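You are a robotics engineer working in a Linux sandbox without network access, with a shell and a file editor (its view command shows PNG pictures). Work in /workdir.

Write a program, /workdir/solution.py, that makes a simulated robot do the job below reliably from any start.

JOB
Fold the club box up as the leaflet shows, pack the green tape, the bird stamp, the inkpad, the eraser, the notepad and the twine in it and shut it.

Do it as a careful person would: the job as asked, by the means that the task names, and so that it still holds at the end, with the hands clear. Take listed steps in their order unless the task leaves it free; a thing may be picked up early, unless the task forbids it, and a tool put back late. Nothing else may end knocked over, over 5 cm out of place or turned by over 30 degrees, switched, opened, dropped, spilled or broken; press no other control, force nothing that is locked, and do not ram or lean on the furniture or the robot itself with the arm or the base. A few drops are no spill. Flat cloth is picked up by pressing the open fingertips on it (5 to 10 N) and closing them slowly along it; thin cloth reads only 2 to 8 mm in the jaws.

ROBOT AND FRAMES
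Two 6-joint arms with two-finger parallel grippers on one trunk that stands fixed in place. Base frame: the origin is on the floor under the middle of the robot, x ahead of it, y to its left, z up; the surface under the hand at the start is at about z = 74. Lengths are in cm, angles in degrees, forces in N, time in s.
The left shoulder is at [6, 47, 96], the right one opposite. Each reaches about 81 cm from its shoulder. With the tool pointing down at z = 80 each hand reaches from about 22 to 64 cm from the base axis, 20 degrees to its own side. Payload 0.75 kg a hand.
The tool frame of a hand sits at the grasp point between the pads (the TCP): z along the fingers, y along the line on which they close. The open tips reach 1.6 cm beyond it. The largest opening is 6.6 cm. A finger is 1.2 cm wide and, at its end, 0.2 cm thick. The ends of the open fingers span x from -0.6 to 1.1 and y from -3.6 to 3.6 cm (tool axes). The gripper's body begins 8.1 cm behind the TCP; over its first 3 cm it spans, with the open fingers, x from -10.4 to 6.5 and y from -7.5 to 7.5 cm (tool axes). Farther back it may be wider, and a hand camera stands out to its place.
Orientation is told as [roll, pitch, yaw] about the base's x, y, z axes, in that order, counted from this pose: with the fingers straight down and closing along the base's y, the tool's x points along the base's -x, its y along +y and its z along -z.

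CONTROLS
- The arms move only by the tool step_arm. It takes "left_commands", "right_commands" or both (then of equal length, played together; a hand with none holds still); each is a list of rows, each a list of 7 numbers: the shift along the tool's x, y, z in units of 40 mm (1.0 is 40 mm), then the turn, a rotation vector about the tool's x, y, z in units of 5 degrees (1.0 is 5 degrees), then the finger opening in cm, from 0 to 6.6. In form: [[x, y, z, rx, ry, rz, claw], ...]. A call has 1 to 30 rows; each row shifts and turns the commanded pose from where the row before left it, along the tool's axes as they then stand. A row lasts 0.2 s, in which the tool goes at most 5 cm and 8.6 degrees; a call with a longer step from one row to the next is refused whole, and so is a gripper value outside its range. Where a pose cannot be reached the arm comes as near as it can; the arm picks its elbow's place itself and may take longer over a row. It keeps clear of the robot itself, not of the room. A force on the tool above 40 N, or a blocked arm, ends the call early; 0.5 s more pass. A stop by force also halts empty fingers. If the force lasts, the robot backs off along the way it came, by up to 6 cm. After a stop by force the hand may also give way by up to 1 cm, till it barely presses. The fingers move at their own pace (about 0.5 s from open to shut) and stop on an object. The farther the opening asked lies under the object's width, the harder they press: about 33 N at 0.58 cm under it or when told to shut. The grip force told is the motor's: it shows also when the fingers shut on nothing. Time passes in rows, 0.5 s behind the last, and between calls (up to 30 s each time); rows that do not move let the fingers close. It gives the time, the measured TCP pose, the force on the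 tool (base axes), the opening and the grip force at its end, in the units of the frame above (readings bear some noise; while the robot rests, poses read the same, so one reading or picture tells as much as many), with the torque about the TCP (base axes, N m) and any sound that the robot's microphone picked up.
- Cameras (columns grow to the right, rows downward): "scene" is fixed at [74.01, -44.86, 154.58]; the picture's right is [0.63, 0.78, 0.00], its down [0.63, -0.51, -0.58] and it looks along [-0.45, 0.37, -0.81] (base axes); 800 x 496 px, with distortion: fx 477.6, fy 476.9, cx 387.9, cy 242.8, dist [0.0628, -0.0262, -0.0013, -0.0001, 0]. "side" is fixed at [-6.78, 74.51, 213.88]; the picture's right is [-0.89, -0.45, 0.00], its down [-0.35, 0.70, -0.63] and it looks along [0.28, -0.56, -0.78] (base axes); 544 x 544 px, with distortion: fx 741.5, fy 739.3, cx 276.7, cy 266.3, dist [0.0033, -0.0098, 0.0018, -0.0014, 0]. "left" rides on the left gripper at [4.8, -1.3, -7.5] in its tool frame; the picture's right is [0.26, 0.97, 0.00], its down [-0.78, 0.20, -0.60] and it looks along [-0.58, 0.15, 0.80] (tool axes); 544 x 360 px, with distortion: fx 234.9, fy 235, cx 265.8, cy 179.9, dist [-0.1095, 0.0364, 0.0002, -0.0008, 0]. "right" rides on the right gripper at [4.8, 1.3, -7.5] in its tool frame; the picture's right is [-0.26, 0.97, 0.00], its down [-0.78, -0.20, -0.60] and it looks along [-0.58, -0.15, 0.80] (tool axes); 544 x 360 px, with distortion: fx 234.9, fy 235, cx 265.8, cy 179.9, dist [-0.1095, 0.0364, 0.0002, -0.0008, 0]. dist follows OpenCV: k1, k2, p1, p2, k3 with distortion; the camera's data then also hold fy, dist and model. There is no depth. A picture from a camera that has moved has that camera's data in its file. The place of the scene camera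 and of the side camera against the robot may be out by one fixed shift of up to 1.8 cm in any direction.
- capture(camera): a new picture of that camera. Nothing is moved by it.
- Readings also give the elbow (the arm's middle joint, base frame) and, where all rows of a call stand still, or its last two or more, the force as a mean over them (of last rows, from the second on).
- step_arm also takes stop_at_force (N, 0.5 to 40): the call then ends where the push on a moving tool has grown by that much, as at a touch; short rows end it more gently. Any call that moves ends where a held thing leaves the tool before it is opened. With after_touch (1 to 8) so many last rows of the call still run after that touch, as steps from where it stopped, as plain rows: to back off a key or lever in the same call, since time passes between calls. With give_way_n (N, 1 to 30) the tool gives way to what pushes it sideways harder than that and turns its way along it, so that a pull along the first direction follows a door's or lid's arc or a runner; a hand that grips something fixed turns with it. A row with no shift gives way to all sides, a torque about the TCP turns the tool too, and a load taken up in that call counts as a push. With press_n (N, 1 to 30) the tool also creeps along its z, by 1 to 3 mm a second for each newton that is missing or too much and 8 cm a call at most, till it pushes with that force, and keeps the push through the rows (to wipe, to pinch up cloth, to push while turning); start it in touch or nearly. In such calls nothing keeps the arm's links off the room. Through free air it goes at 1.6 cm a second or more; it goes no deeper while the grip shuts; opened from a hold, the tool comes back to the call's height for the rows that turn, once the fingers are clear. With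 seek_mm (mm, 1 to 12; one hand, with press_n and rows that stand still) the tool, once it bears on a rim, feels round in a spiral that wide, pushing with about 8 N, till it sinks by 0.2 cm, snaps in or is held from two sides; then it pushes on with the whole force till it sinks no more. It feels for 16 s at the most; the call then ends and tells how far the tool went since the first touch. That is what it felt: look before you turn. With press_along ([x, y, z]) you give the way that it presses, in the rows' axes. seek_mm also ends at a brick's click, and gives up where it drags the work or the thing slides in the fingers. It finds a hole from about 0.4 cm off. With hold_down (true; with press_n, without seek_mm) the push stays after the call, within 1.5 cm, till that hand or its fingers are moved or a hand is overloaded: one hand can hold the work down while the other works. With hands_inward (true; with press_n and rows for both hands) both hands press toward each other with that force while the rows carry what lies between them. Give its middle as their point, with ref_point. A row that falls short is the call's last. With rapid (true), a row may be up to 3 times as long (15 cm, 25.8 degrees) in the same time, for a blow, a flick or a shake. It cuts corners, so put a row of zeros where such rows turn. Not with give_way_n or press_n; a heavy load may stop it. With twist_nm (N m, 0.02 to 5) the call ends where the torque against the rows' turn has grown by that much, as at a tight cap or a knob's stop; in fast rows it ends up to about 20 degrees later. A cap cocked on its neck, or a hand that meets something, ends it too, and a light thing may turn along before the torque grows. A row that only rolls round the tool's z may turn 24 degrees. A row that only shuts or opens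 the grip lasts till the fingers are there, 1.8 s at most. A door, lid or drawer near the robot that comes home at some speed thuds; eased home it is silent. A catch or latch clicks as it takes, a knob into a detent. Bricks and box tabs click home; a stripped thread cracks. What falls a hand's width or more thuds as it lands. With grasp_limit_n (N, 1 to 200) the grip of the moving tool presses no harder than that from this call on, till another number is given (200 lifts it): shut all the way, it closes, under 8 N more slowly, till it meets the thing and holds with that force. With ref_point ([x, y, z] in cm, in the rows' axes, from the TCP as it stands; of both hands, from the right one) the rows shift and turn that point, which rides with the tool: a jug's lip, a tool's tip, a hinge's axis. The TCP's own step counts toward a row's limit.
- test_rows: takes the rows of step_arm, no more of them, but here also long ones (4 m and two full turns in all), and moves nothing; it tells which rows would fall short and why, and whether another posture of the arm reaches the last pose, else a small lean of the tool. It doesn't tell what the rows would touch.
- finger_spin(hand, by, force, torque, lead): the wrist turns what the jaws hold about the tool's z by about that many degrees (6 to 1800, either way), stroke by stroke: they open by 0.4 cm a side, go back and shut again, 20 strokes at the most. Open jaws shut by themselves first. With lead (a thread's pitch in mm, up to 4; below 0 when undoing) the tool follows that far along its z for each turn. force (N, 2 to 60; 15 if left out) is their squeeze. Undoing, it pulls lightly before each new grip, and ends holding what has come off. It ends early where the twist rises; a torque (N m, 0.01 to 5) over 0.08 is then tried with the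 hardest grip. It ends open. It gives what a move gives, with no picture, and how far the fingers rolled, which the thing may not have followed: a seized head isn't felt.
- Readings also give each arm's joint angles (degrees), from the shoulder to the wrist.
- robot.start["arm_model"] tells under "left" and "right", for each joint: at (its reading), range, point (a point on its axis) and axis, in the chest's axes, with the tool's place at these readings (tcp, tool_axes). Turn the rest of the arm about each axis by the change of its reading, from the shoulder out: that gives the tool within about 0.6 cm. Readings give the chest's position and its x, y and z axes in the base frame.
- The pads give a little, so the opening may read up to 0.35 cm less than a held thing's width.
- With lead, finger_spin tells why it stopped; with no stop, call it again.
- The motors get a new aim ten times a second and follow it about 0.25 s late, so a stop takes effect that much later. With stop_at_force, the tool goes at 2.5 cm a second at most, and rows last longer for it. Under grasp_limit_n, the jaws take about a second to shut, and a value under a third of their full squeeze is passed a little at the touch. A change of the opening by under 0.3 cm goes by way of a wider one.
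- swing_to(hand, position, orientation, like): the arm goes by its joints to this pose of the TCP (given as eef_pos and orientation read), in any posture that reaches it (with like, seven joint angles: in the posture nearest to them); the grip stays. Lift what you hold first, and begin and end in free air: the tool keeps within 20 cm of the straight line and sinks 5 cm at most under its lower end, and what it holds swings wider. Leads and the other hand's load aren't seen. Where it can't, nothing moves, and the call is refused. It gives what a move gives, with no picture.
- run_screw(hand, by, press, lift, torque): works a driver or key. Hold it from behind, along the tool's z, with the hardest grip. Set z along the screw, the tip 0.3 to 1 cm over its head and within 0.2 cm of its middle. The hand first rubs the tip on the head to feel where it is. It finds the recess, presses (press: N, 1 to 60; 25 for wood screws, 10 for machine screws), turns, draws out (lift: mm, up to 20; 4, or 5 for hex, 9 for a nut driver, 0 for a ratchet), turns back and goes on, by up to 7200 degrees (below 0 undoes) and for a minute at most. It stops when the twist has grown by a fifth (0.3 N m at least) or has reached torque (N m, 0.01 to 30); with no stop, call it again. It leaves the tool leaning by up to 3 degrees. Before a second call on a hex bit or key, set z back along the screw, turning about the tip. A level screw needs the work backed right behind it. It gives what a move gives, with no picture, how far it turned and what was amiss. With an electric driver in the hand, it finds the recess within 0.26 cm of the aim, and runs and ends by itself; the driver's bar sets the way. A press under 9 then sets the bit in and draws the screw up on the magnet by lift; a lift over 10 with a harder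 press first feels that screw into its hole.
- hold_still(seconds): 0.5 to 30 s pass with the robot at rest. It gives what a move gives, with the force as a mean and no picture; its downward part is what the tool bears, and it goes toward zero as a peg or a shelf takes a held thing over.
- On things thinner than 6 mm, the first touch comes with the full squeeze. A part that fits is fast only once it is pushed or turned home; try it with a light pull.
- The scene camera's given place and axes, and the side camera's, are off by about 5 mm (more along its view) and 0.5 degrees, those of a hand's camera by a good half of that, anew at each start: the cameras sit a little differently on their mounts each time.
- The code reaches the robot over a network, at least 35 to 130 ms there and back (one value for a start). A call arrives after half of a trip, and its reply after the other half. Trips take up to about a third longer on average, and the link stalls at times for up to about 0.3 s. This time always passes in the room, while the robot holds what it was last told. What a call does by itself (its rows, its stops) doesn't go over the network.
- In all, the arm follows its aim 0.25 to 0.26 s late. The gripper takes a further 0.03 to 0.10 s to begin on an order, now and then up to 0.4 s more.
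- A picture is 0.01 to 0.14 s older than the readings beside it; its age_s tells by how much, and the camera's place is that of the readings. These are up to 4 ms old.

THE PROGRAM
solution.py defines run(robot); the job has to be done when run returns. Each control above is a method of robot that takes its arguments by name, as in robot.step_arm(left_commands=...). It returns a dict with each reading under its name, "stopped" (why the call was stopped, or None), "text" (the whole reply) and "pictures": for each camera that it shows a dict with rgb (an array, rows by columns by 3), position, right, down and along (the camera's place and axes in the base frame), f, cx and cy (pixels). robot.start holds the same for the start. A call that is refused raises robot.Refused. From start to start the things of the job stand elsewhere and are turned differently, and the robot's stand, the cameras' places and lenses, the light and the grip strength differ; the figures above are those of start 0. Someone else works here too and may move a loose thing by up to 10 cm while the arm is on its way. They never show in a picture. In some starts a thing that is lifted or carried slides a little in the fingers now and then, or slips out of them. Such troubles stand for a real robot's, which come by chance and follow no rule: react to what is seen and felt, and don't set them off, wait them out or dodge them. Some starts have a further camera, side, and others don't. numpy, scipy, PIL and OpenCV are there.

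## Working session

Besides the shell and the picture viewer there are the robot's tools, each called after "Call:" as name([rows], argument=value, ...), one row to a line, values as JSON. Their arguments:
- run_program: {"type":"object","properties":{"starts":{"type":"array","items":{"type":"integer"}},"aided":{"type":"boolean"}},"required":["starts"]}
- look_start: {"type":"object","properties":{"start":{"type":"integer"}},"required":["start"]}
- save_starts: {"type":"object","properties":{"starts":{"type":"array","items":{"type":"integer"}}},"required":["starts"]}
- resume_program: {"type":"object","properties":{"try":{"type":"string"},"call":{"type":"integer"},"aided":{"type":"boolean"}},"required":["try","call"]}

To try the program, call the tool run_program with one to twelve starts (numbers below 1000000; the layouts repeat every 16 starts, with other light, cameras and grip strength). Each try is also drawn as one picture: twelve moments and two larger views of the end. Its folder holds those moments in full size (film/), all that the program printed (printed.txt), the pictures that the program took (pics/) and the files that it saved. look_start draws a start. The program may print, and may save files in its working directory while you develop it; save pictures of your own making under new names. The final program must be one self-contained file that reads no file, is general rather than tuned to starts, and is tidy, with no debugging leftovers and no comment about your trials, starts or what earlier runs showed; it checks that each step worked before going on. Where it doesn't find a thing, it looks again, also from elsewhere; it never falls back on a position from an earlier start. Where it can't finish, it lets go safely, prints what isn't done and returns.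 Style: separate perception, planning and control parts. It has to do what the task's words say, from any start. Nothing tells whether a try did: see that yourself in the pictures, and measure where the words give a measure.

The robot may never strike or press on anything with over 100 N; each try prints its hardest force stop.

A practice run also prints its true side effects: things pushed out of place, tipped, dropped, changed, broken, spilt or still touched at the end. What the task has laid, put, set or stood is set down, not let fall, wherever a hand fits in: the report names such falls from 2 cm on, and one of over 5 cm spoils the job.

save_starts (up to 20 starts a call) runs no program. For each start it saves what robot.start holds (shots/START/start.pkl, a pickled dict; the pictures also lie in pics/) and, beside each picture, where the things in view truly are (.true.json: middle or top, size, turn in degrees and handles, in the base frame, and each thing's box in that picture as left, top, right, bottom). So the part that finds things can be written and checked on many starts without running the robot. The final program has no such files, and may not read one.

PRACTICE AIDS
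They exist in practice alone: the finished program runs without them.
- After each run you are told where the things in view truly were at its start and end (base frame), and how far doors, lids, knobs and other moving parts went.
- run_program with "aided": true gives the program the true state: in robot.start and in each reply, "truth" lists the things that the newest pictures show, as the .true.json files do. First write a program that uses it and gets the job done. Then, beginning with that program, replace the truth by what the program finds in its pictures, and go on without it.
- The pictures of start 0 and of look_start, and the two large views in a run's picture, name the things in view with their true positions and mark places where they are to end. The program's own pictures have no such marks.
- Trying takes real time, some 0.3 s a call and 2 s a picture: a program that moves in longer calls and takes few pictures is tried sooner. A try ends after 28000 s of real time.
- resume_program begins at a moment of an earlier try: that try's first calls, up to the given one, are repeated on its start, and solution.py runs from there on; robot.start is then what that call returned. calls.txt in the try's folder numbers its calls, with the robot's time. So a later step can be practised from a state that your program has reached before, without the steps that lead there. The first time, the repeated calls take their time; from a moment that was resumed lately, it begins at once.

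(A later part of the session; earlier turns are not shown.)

```bash
cd /workdir; for r in 053 054; do for d in runs/${r}_start*; do if grep -q "CK s4" $d/log.txt; then echo "== $d"; sed -n '/CK s4/,/CK s5/p' $d/log.txt | grep " low \| shut \| press \|SOUND\|look lesc" | cut -c1-125 | sed 's/| \[[^]]*\]/|/' | awk '/ low /{l=$0; next} {if(l){print l; l=""} print}' | head -12; fi; done; done 2>&1 | grep -v "^$" | awk '/^== runs\/054_start(103|13|1)$/{skip=1; next} /^== /{skip=0} !skip'
```

```text
== runs/053_start0
342 low r [-5.  -5.   1.1] F [5 1 7] w 3.28 | 5.0  top=52 inner=112
346 shut r [-5.7 -5.1  0.5] F [0 0 2] w 0.83 | 4.0 1 front ear+=90 side-=88 front=91 top=58 inner=121 back=-0
348 look lesc 0.86 [35.9 -6.8  4.9] err [-0.1  0.1  0.9] top:72/58 inner:107/121 side+:85/79
356 press 10 l [-5.3  6.   4.9] F [ 4 -6 13] w 0.0 | 4.0 1 side+=88
357 press 17 l [-5.4  6.1  4.9] F [ 3 -7 16] w 0.0 | 5.0 2 top=62 inner=118
358 press 24 l [-5.4  6.1  4.8] F [ 3 -9 18] w 0.0 | 5.0 2 top=66 inner=114
== runs/053_start1
368 low r [-4.9 -4.9  1.2] F [13  5 -3] w 3.28 | 9.0  inner=61
372 shut r [-5.5 -4.9  1.2] F [1 1 0] w 0.84 | 8.0 1 top=72 inner=109 back=-0
374 look lesc 0.91 [40.5 -5.   8.7] err [ 0.3 -0.   0.7] 
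381 press 10 l [-5.6  6.2  4.7] F [ 2 -3  7] w 0.0 | 9.0 1 side+=89 top=79 inner=100
   SOUND heard click, click
382 press 17 l [-5.6  6.3  4.7] F [ 2 -4 14] w 0.0 | 9.0 1 
== runs/053_start10
458 low r [-5.2 -5.   1. ] F [5 0 6] w 3.25 | 13.0  top=54 inner=110
462 shut r [-5.7 -5.2  0.3] F [-2 -3  4] w 0.84 | 13.0 1 side-=88 front ear+=90 top=59 inner=121
464 look lesc 0.74 [40.3 -5.6 13.1] err [-0.3 -0.2  0.1] top:73/59 inner:107/121
474 press 10 l [-5.3  5.9  4.8] F [-2  3 25] w 0.0 | 14.0  side+=89 top=76 inner=104
475 press 17 l [-5.3  5.9  4.8] F [-1 -3 33] w 0.0 | 14.0  
476 press 24 l [-5.3  5.9  4.8] F [ 2 -7 39] w 0.0 | 14.0 1 inner=101
   SOUND heard click, click
== runs/053_start12
367 low r [-5.  -5.   1.2] F [11  6 -2] w 3.28 | 14.0  inner=68
371 shut r [-5.4 -4.9  1.2] F [5 1 0] w 0.83 | 13.0 1 top=72 inner=108 front ear+=90
373 look lesc 0.80 [40.3 -6.1 13.2] err [-0.8 -0.4  0.2] side-:82/88
380 press 10 l [-5.4  6.1  4.7] F [-1 -2  9] w 0.0 | 13.0  top=78 inner=101 side+=89
381 press 17 l [-5.5  6.2  4.7] F [ 2 -8 15] w 0.0 | 13.0 1 
   SOUND heard click, click
382 press 24 l [-5.6  6.2  4.7] F [ 4 -9 21] w 0.0 | 13.0 2 top=81 inner=98
== runs/053_start13
396 low r [-5.  -5.   1.1] F [4 2 4] w 3.22 | 7.0  
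400 shut r [-5.2 -5.1  0.9] F [-1 -3  5] w 0.81 | 6.0  front=90 inner=111
402 look lesc 0.81 [36.1 -6.2  6.2] err [-0.1  0.   0.2] 
409 press 10 l [-5.3  6.1  5. ] F [ 2 -7 10] w 0.0 | 6.0  side+=88 top=64 inner=115
410 press 17 l [-5.3  6.2  4.9] F [ 3 -8 14] w 0.0 | 6.0 1 top=71 inner=109
411 press 24 l [-5.3  6.2  4.8] F [ 3 -7 19] w 0.0 | 6.0 1 top=75 inner=105
== runs/053_start3
474 low r [-4.8 -5.   1.1] F [10  8 -3] w 3.36 | 0.0  inner=59
478 shut r [-5.6 -5.1  1. ] F [3 3 0] w 4.13 | -1.0  inner=82 top=44 front=78
480 look lesc 0.89 [35.7 -6.1 -1. ] err [-0.4 -0.1  0. ] top:69/44 inner:105/82
487 press 10 l [-5.1  5.8  5.1] F [ 2 -1 20] w 0.0 | -1.0 2 inner=87 top=41 side+=89
488 press 17 l [-5.1  5.8  5.1] F [ 3 -5 23] w 0.0 | -1.0 2 
489 press 24 l [-5.2  5.9  5.1] F [ 5 -7 28] w 0.0 | -1.0 3 
== runs/053_start5
350 low r [-5.  -5.   1.2] F [4 1 7] w 3.3 | 13.0  inner=70
354 shut r [-5.5 -5.   0.7] F [1 1 9] w 0.8 | 13.0 1 top=71 inner=109
356 look lesc 0.85 [40.6 -6.5 13.2] err [-0.1 -0.1  0.2] 
363 press 10 l [-5.4  6.   4.8] F [ 3 -6  8] w 0.0 | 14.0  side+=89 top=77 inner=102
   SOUND heard click, click
364 press 17 l [-5.4  6.   4.8] F [ 1 -8 14] w 0.0 | 14.0 2 top=80 inner=99
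== runs/053_start8
360 low r [-4.8 -5.   1.2] F [6 4 7] w 3.27 | 7.0  inner=61
364 shut r [-5.6 -5.4  0.5] F [1 1 9] w 0.87 | 7.0  front ear+=90 top=72 inner=108
366 look lesc 0.92 [37.3 -6.3  7.5] err [-0.5  0.1  0.5] 
373 press 10 l [-5.3  6.   4.7] F [ 2 -2 11] w 0.0 | 7.0  side+=89 top=79 inner=100
   SOUND heard click, click
374 press 17 l [-5.4  6.   4.7] F [ 1 -5 19] w 0.0 | 7.0 2 
== runs/054_start100
356 low r [-4.9 -5.   1.1] F [ 3 -5 19] w 2.27 | 6.0  front ear-=90 inner=62
360 shut r [-5.2 -4.7  1.1] F [ 1 -3 16] w 1.79 | 5.0  front ear+=90 top=82 inner=83
362 look lesc 0.87 [34.6 -5.5  5.6] err [-0.5  0.   0.6] top:74/82 inner:107/84
   SOUND heard click, click
== runs/054_start107
378 low r [-4.1 -4.7  2.2] F [ 3 -7 24] w 4.22 | 2.0  
382 shut r [-4.3 -4.5  1.9] F [ 6 -1 12] w 4.03 | 2.0  inner=108 top=19 front=79
384 look lesc 0.81 [35.7 -7.5  2.2] err [-0.  -0.   0.2] front:89/79 top:73/19
391 press 10 l [-5.2  6.9  3.8] F [ 1 -3  5] w 0.0 | 4.0 5 inner=124 front=88 side+=90 side-=90
392 press 17 l [-5.3  7.   3.8] F [ 3 -5 11] w 0.0 | 4.0 5 
393 press 24 l [-5.3  7.   3.7] F [ 4 -6 17] w 0.0 | 4.0 5 
394 press 31 l [-5.3  7.1  3.7] F [ 7 -9 22] w 0.0 | 4.0 4 
443 low r [-5.2 -5.   0.8] F [1 0 3] w 1.96 | 2.0  inner=111 top=64 front=90
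447 shut r [-5.3 -5.   0.6] F [-1 -2  5] w 0.81 | 2.0  front ear+=90 front ear-=90
449 look lesc 0.84 [36.  -6.5  1.9] err [-0.1  0.  -0.1] top:73/66 inner:107/114
456 press 10 l [-5.2  6.   5. ] F [ 2 -5 10] w 0.0 | 2.0  inner=107 top=72
457 press 17 l [-5.3  6.   4.9] F [ 2 -4 18] w 0.0 | 2.0 2 inner=102 top=78
== runs/054_start110
335 low r [-4.7 -4.8  1.4] F [ -7 -12  14] w 2.16 | -1.0  
339 shut r [-4.7 -4.6  1.4] F [-4 -5 13] w 2.0 | -1.0  front ear+=90 top=91 inner=70
341 look lesc 0.97 [36.1 -6.5 -1.2] err [-0.  -0.3 -0.2] top:74/91 inner:107/70
348 press 10 l [-5.2  6.1  4.7] F [ 3 -3  9] w 0.0 | -1.0  top=82 inner=84
349 press 17 l [-5.2  6.1  4.7] F [ 6 -5 14] w 0.0 | -1.0  
350 press 24 l [-5.2  6.1  4.7] F [ 5 -6 19] w 0.0 | -1.0  
351 press 31 l [-5.2  6.1  4.7] F [ 5 -8 24] w 0.0 | -1.0  
402 low r [-5.  -4.9  1. ] F [9 4 7] w 2.0 | 2.0  front=88 top=84 inner=81
406 shut r [-5.9 -4.9  0.6] F [-2 -3 10] w 0.84 | 3.0 1 top=76 inner=104
408 look lesc 0.93 [35.7 -6.1  2.4] err [ 0.  -0.2 -0.6] 
415 press 10 l [-5.2  5.9  4.8] F [ 3 -6  9] w 0.0 | 2.0  top=80 inner=99
   SOUND heard click, click
== runs/054_start111
358 low r [-4.8 -5.   1.1] F [ 3 -3 16] w 2.2 | 5.0  inner=63
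362 shut r [-4.9 -5.   1.2] F [ 0 -3 12] w 2.13 | 5.0  top=93 inner=67
364 look lesc 0.82 [36.4 -6.7  5.2] err [-0.3 -0.   0.2] top:73/93 inner:107/67 front ear-:100/90
   SOUND heard click, click
== runs/054_start3
354 low r [-4.8 -4.9  1.4] F [ -6 -12  15] w 2.18 | 2.0  
358 shut r [-4.8 -4.6  1.4] F [-3 -7 15] w 2.02 | 2.0  front ear+=90 inner=70 top=91
360 look lesc 0.92 [36.4 -6.5  2. ] err [-0.5 -0.   0. ] top:74/91 inner:107/70
367 press 10 l [-5.3  6.   4.9] F [ 5 -6 11] w 0.0 | 2.0  
368 press 17 l [-5.3  6.1  4.9] F [ 5 -7 16] w 0.0 | 2.0  
369 press 24 l [-5.3  6.1  4.9] F [  7 -12  19] w 0.0 | 2.0  
370 press 31 l [-5.3  6.1  4.9] F [  9 -16  26] w 0.0 | 2.0  
400 low r [-4.1 -4.8  1.5] F [11  4 17] w 4.0 | 2.0  inner=105 top=20 front=74
404 shut r [-4.5 -4.9  1.3] F [ 6  3 12] w 3.91 | 2.0  
406 look lesc 0.90 [36.1 -8.8  1.8] err [-0.4 -0.1 -0.2] front:71/77 top:69/17 front ear-:94/89
413 press 10 l [-5.2  6.   4.7] F [ 5 -4  6] w 0.0 | 2.0 2 inner=120 top=13 front=83 side-=91
414 press 17 l [-4.9  6.8  3.8] F [ 8 -3 10] w 0.0 | 4.0 2 
== runs/054_start98
337 low r [-4.9 -4.9  1.3] F [ 5 -1 19] w 2.19 | 5.0  
341 shut r [-5.  -4.9  1.3] F [ 1 -2 15] w 2.02 | 5.0  top=92 inner=69
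343 look lesc 0.85 [36.  -6.9  5.5] err [ 0.1 -0.1  0.5] top:73/92 inner:107/69
350 press 10 l [-5.3  6.   4.8] F [ 2 -5  8] w 0.0 | 5.0  side+=90
351 press 17 l [-5.3  6.1  4.8] F [ 1 -5 16] w 0.0 | 5.0  
352 press 24 l [-5.3  6.1  4.8] F [  3 -10  20] w 0.0 | 5.0  
353 press 31 l [-5.3  6.1  4.7] F [  7 -14  24] w 0.0 | 5.0  inner=72
400 low r [-4.7 -5.   1.2] F [ -7 -12  13] w 2.09 | 1.0  
404 shut r [-4.9 -4.6  1.1] F [-3 -2 11] w 0.83 | 1.0 1 front ear+=90 top=72 front=90 inner=108
406 look lesc 0.81 [37.  -6.1  1.1] err [0.  0.1 0.1] 
   SOUND heard click, click
413 press 10 l [-5.3  6.1  4.9] F [ 2 -6 11] w 0.0 | 2.0  top=80 inner=98
```

```bash
cd /workdir; echo == 107; sed -n '/CK s8/,$p' runs/054_start107/log.txt | cut -c1-150 | tail -32; echo == 111; sed -n '/CK s10/,$p' runs/054_start111/log.txt | cut -c1-170; echo == 105; sed -n '/CK s0/,/CK s1/p' runs/054_start105/log.txt | cut -c1-130 | grep eraser;  echo == 102; sed -n '/CK s0/,/CK s1/p' runs/054_start102/log.txt | cut -c1-130 | grep notepad
```

```text
== 107
813 look leriscsi 0.82 [35.3 -2.1 -3.9] err [ 0.1 -0.3  0.1] 
CK s10 813 t=1253 wall 2139 cpu 118
821 pinched l [-5.1  7.3  4.2] F [ 0 -2 15] w 0.85 | [35.7, -2.6] -2.0 5 
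830 136 -4.00 r [ 1.9 -1.8  9.6] F [-5 -8  4] w 0.0 | [35.5, -2.5] -3.0 3 lid=46 back=91
831 142 35 6.00 r [-1.8 -1.4  9.8] F [6 6 0] w 6.03 | [35.4, -2.5] -4.0 2 flap=74
832 144 36 None 85 r [-1.7 -1.5  9.2] F [-2 -5  3] w 5.07 | [35.4, -2.5] -4.0 2 lid=52 flap=87
836 look lesc 0.84 [35.7 -1.4 -3.3] err [ 0.1 -0.2 -0.3] 
842 pinned l [-6.8  6.8  2.7] F [ 0 -2  1] w 0.0 | [35.7, -1.2] -4.0  flap=83
843 146 36 None 98 r [-1.5 -1.6  8.9] F [-4 -8  3] w 4.25 | [36.1, -0.8] -4.0  lid=55 flap=89
844 151 36 None 104 r [-1.7 -1.4  8.2] F [-4 -8  2] w 4.0 | [36.2, -0.8] -4.0  lid=60
845 157 36 None 106 r [-2.  -1.3  7.4] F [0 0 4] w 3.92 | [36.3, -0.7] -4.0  lid=65
846 162 31 None 106 r [-2.2 -1.3  6.9] F [-2 -3  4] w 3.92 | [36.4, -0.7] -4.0  lid=71 flap=82
847 166 22 None 105 r [-2.3 -1.3  6.6] F [-4 -7  2] w 3.7 | [36.5, -0.7] -4.0  lid=75 flap=70
848 170 2 4.20 r [-2.6 -1.5  6.7] F [-4 -5  3] w 4.22 | [36.5, -0.7] -4.0  flap=66
851 look lerisc 0.95 [36.6 -0.9 -3.5] err [ 0.1 -0.2  0.5] flap:66/66
852 142 35 6.00 r [-2.  -1.6  9.5] F [5 7 0] w 6.07 | [35.7, -0.7] -7.0  lid=60 flap=70
853 146 36 None 108 r [-0.2 -1.5 10.1] F [ 1 -6  8] w 4.62 | [35.0, -0.3] -8.0  flap=97
   STOP 854 ['stops so far: 1, the hardest at 40 N', 'stopped in row 3 (right hand): the held thing left the tool; the commanded pose is now the measu
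855 151 36 None 114 r [-0.8 -1.2  9.5] F [ 2 -5  7] w 3.59 | [34.0, 0.2] -12.0  back ear-=93 lid=64 flap=122
856 157 36 None 116 r [-0.8 -1.1  9.2] F [ 3 -3 14] w 3.59 | [33.9, 0.3] -13.0  back ear-=97 flap=126
857 162 31 None 116 r [-0.8 -0.9  8.9] F [ 4 -3 12] w 3.55 | [33.8, 0.4] -14.0  back ear-=100 flap=130
858 166 22 None 115 r [-0.9 -0.9  9. ] F [ 1 -5 13] w 3.51 | [33.8, 0.4] -14.0  
859 170 2 4.20 r [-1.3 -1.1  8.5] F [ 4 -2 12] w 4.07 | [33.3, 0.6] -19.0  back=65 flap=136
862 look lerisc 0.75 [ 33.6   0.2 -18.9] err [ 0.3 -0.4  0.1] lid:110/62 flap:81/136 back ear-:88/102 wing-:92/86
864 176 -2 3.20 r [-1.2 -0.7  8.1] F [6 7 6] w 3.29 | [29.2, 3.4] -25.0  back ear-=91 lid=67 back=56 flap=147
   STOP 865 ['stops so far: 1, the hardest at 40 N', 'stopped in row 2 (right hand): the held thing left the tool; the commanded pose is now the measu
866 181 0 3.20 r [-1.9 -0.7  6.9] F [3 2 8] w 3.29 | [27.0, 4.3] -24.0  back ear-=88 back=47
   STOP 867 ['stops so far: 1, the hardest at 40 N', 'stopped in row 2 (right hand): the held thing left the tool; the commanded pose is now the measu
868 pressed r [-1.7 -1.2  5.7] F [4 3 8] w 3.07 | [26.5, 4.5] -24.0  lid=72 back=40 flap=153
   STOP 870 ['stops so far: 1, the hardest at 40 N', 'stopped in row 4 (right hand): the held thing left the tool; the commanded pose is now the measu
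877 look leriscsi 0.00 [ 28.4   3.9 -13.1] err [] back:94/40 lid:92/30 flap:90/82 wing-:92/86
CK s11 877 t=1361 wall 2364 cpu 137
== 111
CK s10 773 t=1254 wall 2192 cpu 114
   STOP 781 ['stops so far: 1, the hardest at 46 N', 'stopped in row 2 (left hand): the force on the tool passed its limit at 46 N (the readings are from after the stop);
781 trouble stopped in row 2 (left hand): the force on the tool passed its limit at 46 N (the readings are from after the stop); the commanded pose is now the measured on
790 look leriscsi 0.78 [34.9 -2.  -3. ] err [ 0.  -0.2 -0. ] lid:4/-0
798 pinched l [-4.7  6.7  5. ] F [-3  4 20] w 0.0 | [35.7, -3.9] -2.0  side+=92
798 trouble the left hand holds no card
807 look leriscsi 0.78 [35.5 -4.  -2.2] err [-0.1 -0.2 -0.2] lid:3/-0
813 pinched r [ 0.5 -9.1  2.9] F [-3 -3  2] w 0.19 | [35.6, -4.0] -2.0  
814 carried r [ 0.6 -9.4  2.9] F [-4 -9  4] w 0.19 | [35.7, -1.7] -3.0  
822 look leriscsi 0.82 [35.6 -1.8 -3. ] err [-0.1 -0.1 -0. ] back:40/42
830 pinched l [-4.6  6.7  5. ] F [-1  2 24] w 0.11 | [36.2, -3.4] -2.0  top=84 inner=95
   STOP 839 ['stops so far: 2, the hardest at 46 N', 'stopped in row 7 (left hand): the force on the tool passed its limit at 40 N (the readings are from after the stop);
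839 trouble stopped in row 7 (left hand): the force on the tool passed its limit at 40 N (the readings are from after the stop); the commanded pose is now the measured on
851 look leriscsi 0.63 [ 30.   -1.  -12.5] err [ 0.1 -0.1 -0.5] top:83/90 inner:99/88 back:94/46 lid:86/-49
CK s11 851 t=1368 wall 2381 cpu 151
== 105
32 plan eraser l h-45 l42 w2.2 o4.6 -> [55.  15.5] h2 
36 locate eraser [56.5 -1.5] 98 0.95 0.90 | [57.2, -1.6, 74.8] 100.0 
36 plan eraser r h8 l42 w4.2 o6.6 -> [ 53. -29.] h-49 
41 locate eraser [55.4 -1.5] 8.00 0.96 0.88 | [57.2, -1.6, 74.8] 100.0 
41 plan eraser r h8 l42 w2.2 o4.6 -> [ 53. -29.] h-49 
46 gripped eraser 0.00 | [57.3, -1.6, 74.8] 101.0 
50 locate eraser [55.6 -1.4] 8.00 0.99 0.86 | [57.3, -1.6, 74.8] 101.0 
50 plan eraser r h8 l42 w2.2 o4.6 -> [ 53. -29.] h-49 
52 locate eraser [55.4 -1.5] 8.00 0.98 0.89 | [57.3, -1.6, 74.8] 101.0 
52 plan eraser r h8 l42 w2.2 o4.6 -> [ 53. -29.] h-49 
57 gripped eraser 0.00 | [57.3, -1.6, 74.8] 102.0 
61 locate eraser [55.7 -1.5] 10 0.99 0.86 | [57.3, -1.6, 74.8] 102.0 
61 plan eraser r h10 l42 w2.2 o4.6 -> [ 53. -29.] h-49 
63 locate eraser [55.4 -1.5] 10 0.99 0.86 | [57.3, -1.6, 74.8] 102.0 
63 plan eraser r h10 l42 w2.2 o4.6 -> [ 53. -29.] h-49 
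66 gripped eraser 0.00 | [58.9, -2.9, 74.8] 113.0 
70 locate eraser [57.1 -2.7] 14 0.87 0.81 | [58.9, -2.9, 74.8] 113.0 
70 plan eraser r h14 l42 w2.2 o4.6 -> [ 53. -29.] h-49 
72 locate eraser [57.  -2.9] 16 0.87 0.84 | [58.9, -2.9, 74.8] 113.0 
72 plan eraser r h16 l42 w2.2 o4.6 -> [ 53. -29.] h-49 
76 gripped eraser 0.00 | [59.6, -4.2, 74.8] 114.0 
80 locate eraser [58.  -4.2] 14 0.86 0.85 | [59.7, -4.2, 74.8] 111.0 
== 102
34 plan notepad l h-45 l12 w4.0 o6.4 -> [47.5 22.5] h-31 
38 locate notepad [40.7 10.1] 74 0.98 0.97 | [41.0, 9.9, 74.8] 164.0 
38 plan notepad l h-16 l12 w4.0 o6.4 -> [47.5 22.5] h-31 
41 gripped notepad 0.00 | [48.7, 9.1, 74.8] 161.0 
45 locate notepad [48.3  9.3] 70 0.81 0.88 | [48.7, 9.1, 74.8] 161.0 
60 plan notepad l h-20 l12 w4.0 o6.4 -> [54.5 19.5] h5 
65 locate notepad [48.4  9.3] 70 0.99 0.97 | [48.7, 9.1, 74.8] 161.0 
65 plan notepad l h-20 l12 w4.0 o6.4 -> [54.5 19.5] h5 
68 gripped notepad 3.89 | [48.8, 9.0, 74.8] 160.0 
73 down notepad 3.89 | [55.0, 19.1, 74.8] -174.0 1
77 locate notepad [54.6 19.3] 6.00 0.99 0.96 | [55.0, 19.1, 74.8] -174.0 
```

```bash
cd /workdir; for s in 98 100 110 3; do echo == $s; grep "look.*\(flap\|wing.\):" runs/054_start$s/log.txt | grep leriscsi | head -3 | sed 's/.*err//' | tr '\n' ' '; echo; sed -n '/CK s10/,$p' runs/054_start$s/log.txt | cut -c1-150 | sed 's/| \[/| [/' ; done
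```

```text
== 98
 [] flap:69/67  [] wing-:91/88  [] wing+:85/89 
CK s10 734 t=1111 wall 2043 cpu 109
742 pinched l [-5.3  7.3  3.8] F [ 3 -5  1] w 0.85 | [34.8, -1.7] -2.0  side-=89
751 136 -4.00 r [ 1.7 -1.9  9.6] F [-7 -8  3] w 0.0 | [34.9, -1.5] -1.0 1 lid=42
752 142 35 6.00 r [-2.  -1.6  9.5] F [ 6  5 -1] w 6.02 | [34.7, -1.5] -2.0  lid=46 flap=78
753 144 36 None 85 r [-1.9 -1.6  9.1] F [-4 -7  3] w 5.03 | [34.7, -1.5] -2.0  lid=49 flap=92
757 look lesc 0.76 [35.1 -1.7 -3. ] err [ 0.2 -0.2  0. ] back:89/43
763 pinned l [-5.5  5.7  4.8] F [ 1 -4 19] w 0.0 | [34.9, -1.5] -3.0  
764 146 36 None 98 r [-1.8 -1.7  8.6] F [-6 -7  3] w 4.27 | [34.9, -1.5] -3.0  lid=58 flap=94
765 151 36 None 104 r [-1.9 -1.7  8. ] F [-5 -7  2] w 4.27 | [34.9, -1.5] -3.0  lid=63 flap=97
766 157 36 None 106 r [-2.1 -1.7  7.1] F [0 1 4] w 4.27 | [34.9, -1.5] -3.0  lid=70
767 162 31 None 106 r [-2.3 -1.6  6.6] F [ 0 -1  4] w 3.86 | [34.9, -1.5] -3.0  lid=75
768 166 22 None 105 r [-2.4 -1.7  6.5] F [-6 -8  4] w 3.83 | [34.9, -1.5] -3.0  lid=78 flap=93
769 170 2 4.20 r [-2.5 -1.6  6.7] F [-4 -6  3] w 4.15 | [34.9, -1.5] -3.0  
772 look lerisc 0.88 [35.3 -1.7 -2.9] err [ 0.4 -0.2  0.1] back:87/43 flap:98/93
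774 176 -2 3.20 r [-2.4 -1.7  5.7] F [1 1 5] w 3.2 | [35.2, -1.4] -3.0  back=87 lid=88 flap=90
775 181 0 3.20 r [-2.3 -1.7  5.1] F [ 4  7 -1] w 3.23 | [35.2, -1.4] -3.0  lid=92 flap=87
776 pressed r [-2.5 -1.9  4.5] F [2 4 6] w 3.25 | [35.2, -1.5] -3.0  
784 look leriscsi 0.84 [35.5 -1.7 -3.2] err [ 0.3 -0.1 -0.2] lid:93/95 flap:90/85
CK s11 784 t=1192 wall 2210 cpu 122
== 100
 [] flap:12/13  [] flap:69/67  [] wing-:93/89 
CK s10 752 t=1189 wall 2046 cpu 111
760 pinched l [-5.   7.   4.2] F [ 1 -1 17] w 0.86 | [35.4, -2.3] -2.0  
770 136 -4.00 r [ 1.8 -1.8  9.5] F [-6 -9  2] w 0.0 | [35.3, -2.3] -2.0 1 back=91 lid=43
771 142 35 6.00 r [-1.8 -1.4  9.7] F [ 6  6 -1] w 6.02 | [35.3, -2.3] -2.0  top=86 flap=76 inner=95
772 144 36 None 85 r [-1.7 -1.4  9.3] F [-3 -3  4] w 5.02 | [35.3, -2.3] -2.0  lid=49 flap=87
776 look lesc 0.87 [35.  -1.  -1.6] err [-0.4  0.1  0.4] 
782 pinned l [-5.9  5.8  4.6] F [ 1 -7 18] w 0.0 | [35.4, -1.0] -2.0  
783 146 36 None 98 r [-1.5 -1.6  8.7] F [-5 -8  3] w 4.19 | [35.4, -1.0] -2.0  lid=61 flap=94
784 151 36 None 104 r [-1.8 -1.5  8.1] F [-2 -4  4] w 4.0 | [35.4, -1.0] -2.0  flap=100
785 157 36 None 106 r [-1.9 -1.5  7.3] F [0 0 6] w 3.68 | [35.4, -1.0] -2.0  lid=69 flap=106
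786 162 31 None 106 r [-2.  -1.5  6.8] F [-1  0  4] w 4.19 | [35.4, -1.0] -2.0  lid=74 flap=98
787 166 22 None 105 r [-2.2 -1.5  6.6] F [-4 -6  3] w 3.84 | [35.4, -1.0] -2.0  
788 170 2 4.20 r [-2.3 -1.4  6.7] F [-4 -6  4] w 4.16 | [35.4, -1.0] -2.0  lid=80 flap=93
791 look lerisc 0.91 [35.1 -0.9 -1.6] err [-0.3  0.1  0.4] flap:98/93
793 176 -2 3.20 r [-2.4 -1.4  5.8] F [-1  0  4] w 3.17 | [35.7, -0.8] -1.0  back=86 lid=87
794 181 0 3.20 r [-2.3 -1.4  5.3] F [ 4  8 -1] w 3.2 | [35.8, -0.8] -1.0  lid=90 flap=89
795 pressed r [-2.6 -1.8  4.5] F [1 3 5] w 3.2 | [35.8, -0.8] -1.0  lid=94 flap=86
803 look leriscsi 0.90 [35.4 -0.9 -1.3] err [-0.4 -0.  -0.3] lid:94/96 flap:90/84 back ear+:83/89
CK s11 803 t=1272 wall 2216 cpu 122
== 110
 [] flap:-0/0  [] flap:73/70  [] wing-:93/90 
CK s10 787 t=1197 wall 2160 cpu 121
795 pinched l [-5.   7.1  4.2] F [ 1 -1 10] w 0.84 | [35.1, -1.6] -2.0 1 side+=91 back=43
804 136 -4.00 r [ 1.8 -1.8  9.7] F [-6 -7  3] w 0.0 | [35.2, -1.4] -1.0 1 top=83 lid=44
805 142 35 6.00 r [-1.9 -1.4  9.6] F [6 7 1] w 6.08 | [35.1, -1.5] -1.0  lid=47 flap=72
806 144 36 None 85 r [-1.8 -1.5  9.1] F [-4 -6  3] w 5.0 | [35.1, -1.4] -1.0  lid=52 flap=84
810 look lesc 0.91 [35.4 -1.8 -2.1] err [ 0.2 -0.4 -0.1] back:90/43
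816 pinned l [-5.6  5.8  4.7] F [ 4 -8 15] w 0.0 | [35.2, -1.4] -2.0  inner=96
817 146 36 None 98 r [-1.8 -1.3  8.9] F [-5 -6  3] w 4.56 | [35.2, -1.4] -2.0  lid=59 flap=89
818 151 36 None 104 r [-1.9 -1.4  8.1] F [-5 -5  2] w 3.96 | [35.2, -1.4] -2.0  flap=102
819 157 36 None 106 r [-2.  -1.4  7.3] F [-2  0  4] w 4.2 | [35.2, -1.4] -2.0  lid=69
820 162 31 None 106 r [-2.2 -1.4  6.8] F [1 2 3] w 3.84 | [35.2, -1.4] -2.0  lid=74
821 166 22 None 105 r [-2.3 -1.4  6.6] F [-7 -8  3] w 3.84 | [35.2, -1.4] -2.0  lid=77 flap=97
822 170 2 4.20 r [-2.5 -1.3  6.8] F [-5 -6  3] w 4.16 | [35.2, -1.3] -2.0  flap=94
825 look lerisc 0.90 [35.5 -1.7 -2.2] err [ 0.3 -0.4 -0.2] back:88/43 flap:97/94
827 176 -2 3.20 r [-2.4 -1.3  5.8] F [-1  0  5] w 3.24 | [35.5, -1.2] -2.0  back=87 lid=87 flap=91
828 181 0 3.20 r [-2.3 -1.3  5.1] F [ 6  8 -1] w 3.24 | [35.7, -1.3] -1.0  lid=91 flap=88
829 pressed r [-2.6 -1.7  4.4] F [-1  0  7] w 3.2 | [35.7, -1.4] -1.0  lid=95 flap=85
837 look leriscsi 0.92 [35.9 -1.5 -1.9] err [ 0.2 -0.1 -0.9] lid:93/96 flap:90/84
CK s11 837 t=1281 wall 2327 cpu 134
== 3
 [] flap:70/68  [] wing-:93/89  [] wing+:92/91 
CK s10 839 t=1330 wall 2242 cpu 127
847 pinched l [-5.3  7.2  3.5] F [0 3 6] w 0.85 | [35.5, -1.1] -2.0  
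857 136 -4.00 r [ 2.1 -1.8  9.8] F [ -6 -10   4] w 0.0 | [35.6, -1.0] -1.0  lid=40
858 142 35 6.00 r [-1.6 -1.4  9.9] F [6 7 0] w 6.01 | [35.3, -1.2] -3.0  flap=74
859 144 36 None 85 r [-0.9 -1.3 10.1] F [ -3 -11  10] w 5.26 | [35.3, -1.2] -3.0  lid=37 flap=88
863 look lesc 0.89 [35.  -1.  -4.5] err [-0.4  0.   0.5] back:89/43
869 pinned l [-6.3  5.6  4.5] F [-3 -2 18] w 0.0 | [35.4, -0.9] -5.0  
870 146 36 None 98 r [-1.4 -1.4  9.3] F [-5 -9  4] w 4.28 | [35.2, -0.9] -6.0  lid=46 flap=106
871 151 36 None 104 r [-1.7 -1.4  8.6] F [-5 -7  2] w 4.05 | [35.2, -0.9] -6.0  lid=52 flap=110
   STOP 872 ['stopped in row 3 (right hand): the held thing left the tool; the commanded pose is now the measured one']
873 157 36 None 106 r [-1.6 -1.3  7.7] F [1 0 4] w 3.84 | [35.1, -0.8] -6.0  lid=56 flap=123
874 162 31 None 106 r [-1.7 -1.3  7.4] F [1 1 6] w 3.82 | [35.1, -0.8] -6.0  lid=59
   STOP 875 ['stopped in row 2 (right hand): the held thing left the tool; the commanded pose is now the measured one']
876 166 22 None 105 r [-1.7 -1.1  7.2] F [-1 -2  6] w 3.79 | [34.9, -0.7] -7.0  lid=64 flap=126
877 170 2 4.20 r [-2.1 -1.3  7.2] F [-5 -8  8] w 4.77 | [34.9, -0.7] -7.0  lid=69 flap=107
880 look lerisc 0.89 [34.6 -0.8 -6.7] err [-0.3 -0.1  0.3] flap:106/107
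882 176 -2 3.20 r [-1.5 -1.1  6.9] F [ 3  1 15] w 4.51 | [35.0, -0.4] -8.0  back=85 lid=75
883 181 0 3.20 r [-1.9 -0.8  6.5] F [3 7 4] w 3.77 | [35.2, -0.1] -9.0  lid=78
884 pressed r [-2.4 -1.7  4.6] F [ 0 -1  5] w 3.18 | [35.6, -0.8] -7.0  back ear-=91 back=88 lid=93 flap=86
892 look leriscsi 0.91 [35.2 -0.9 -7.2] err [-0.3 -0.1 -0.2] lid:94/96 flap:90/84
CK s11 892 t=1418 wall 2413 cpu 140
```

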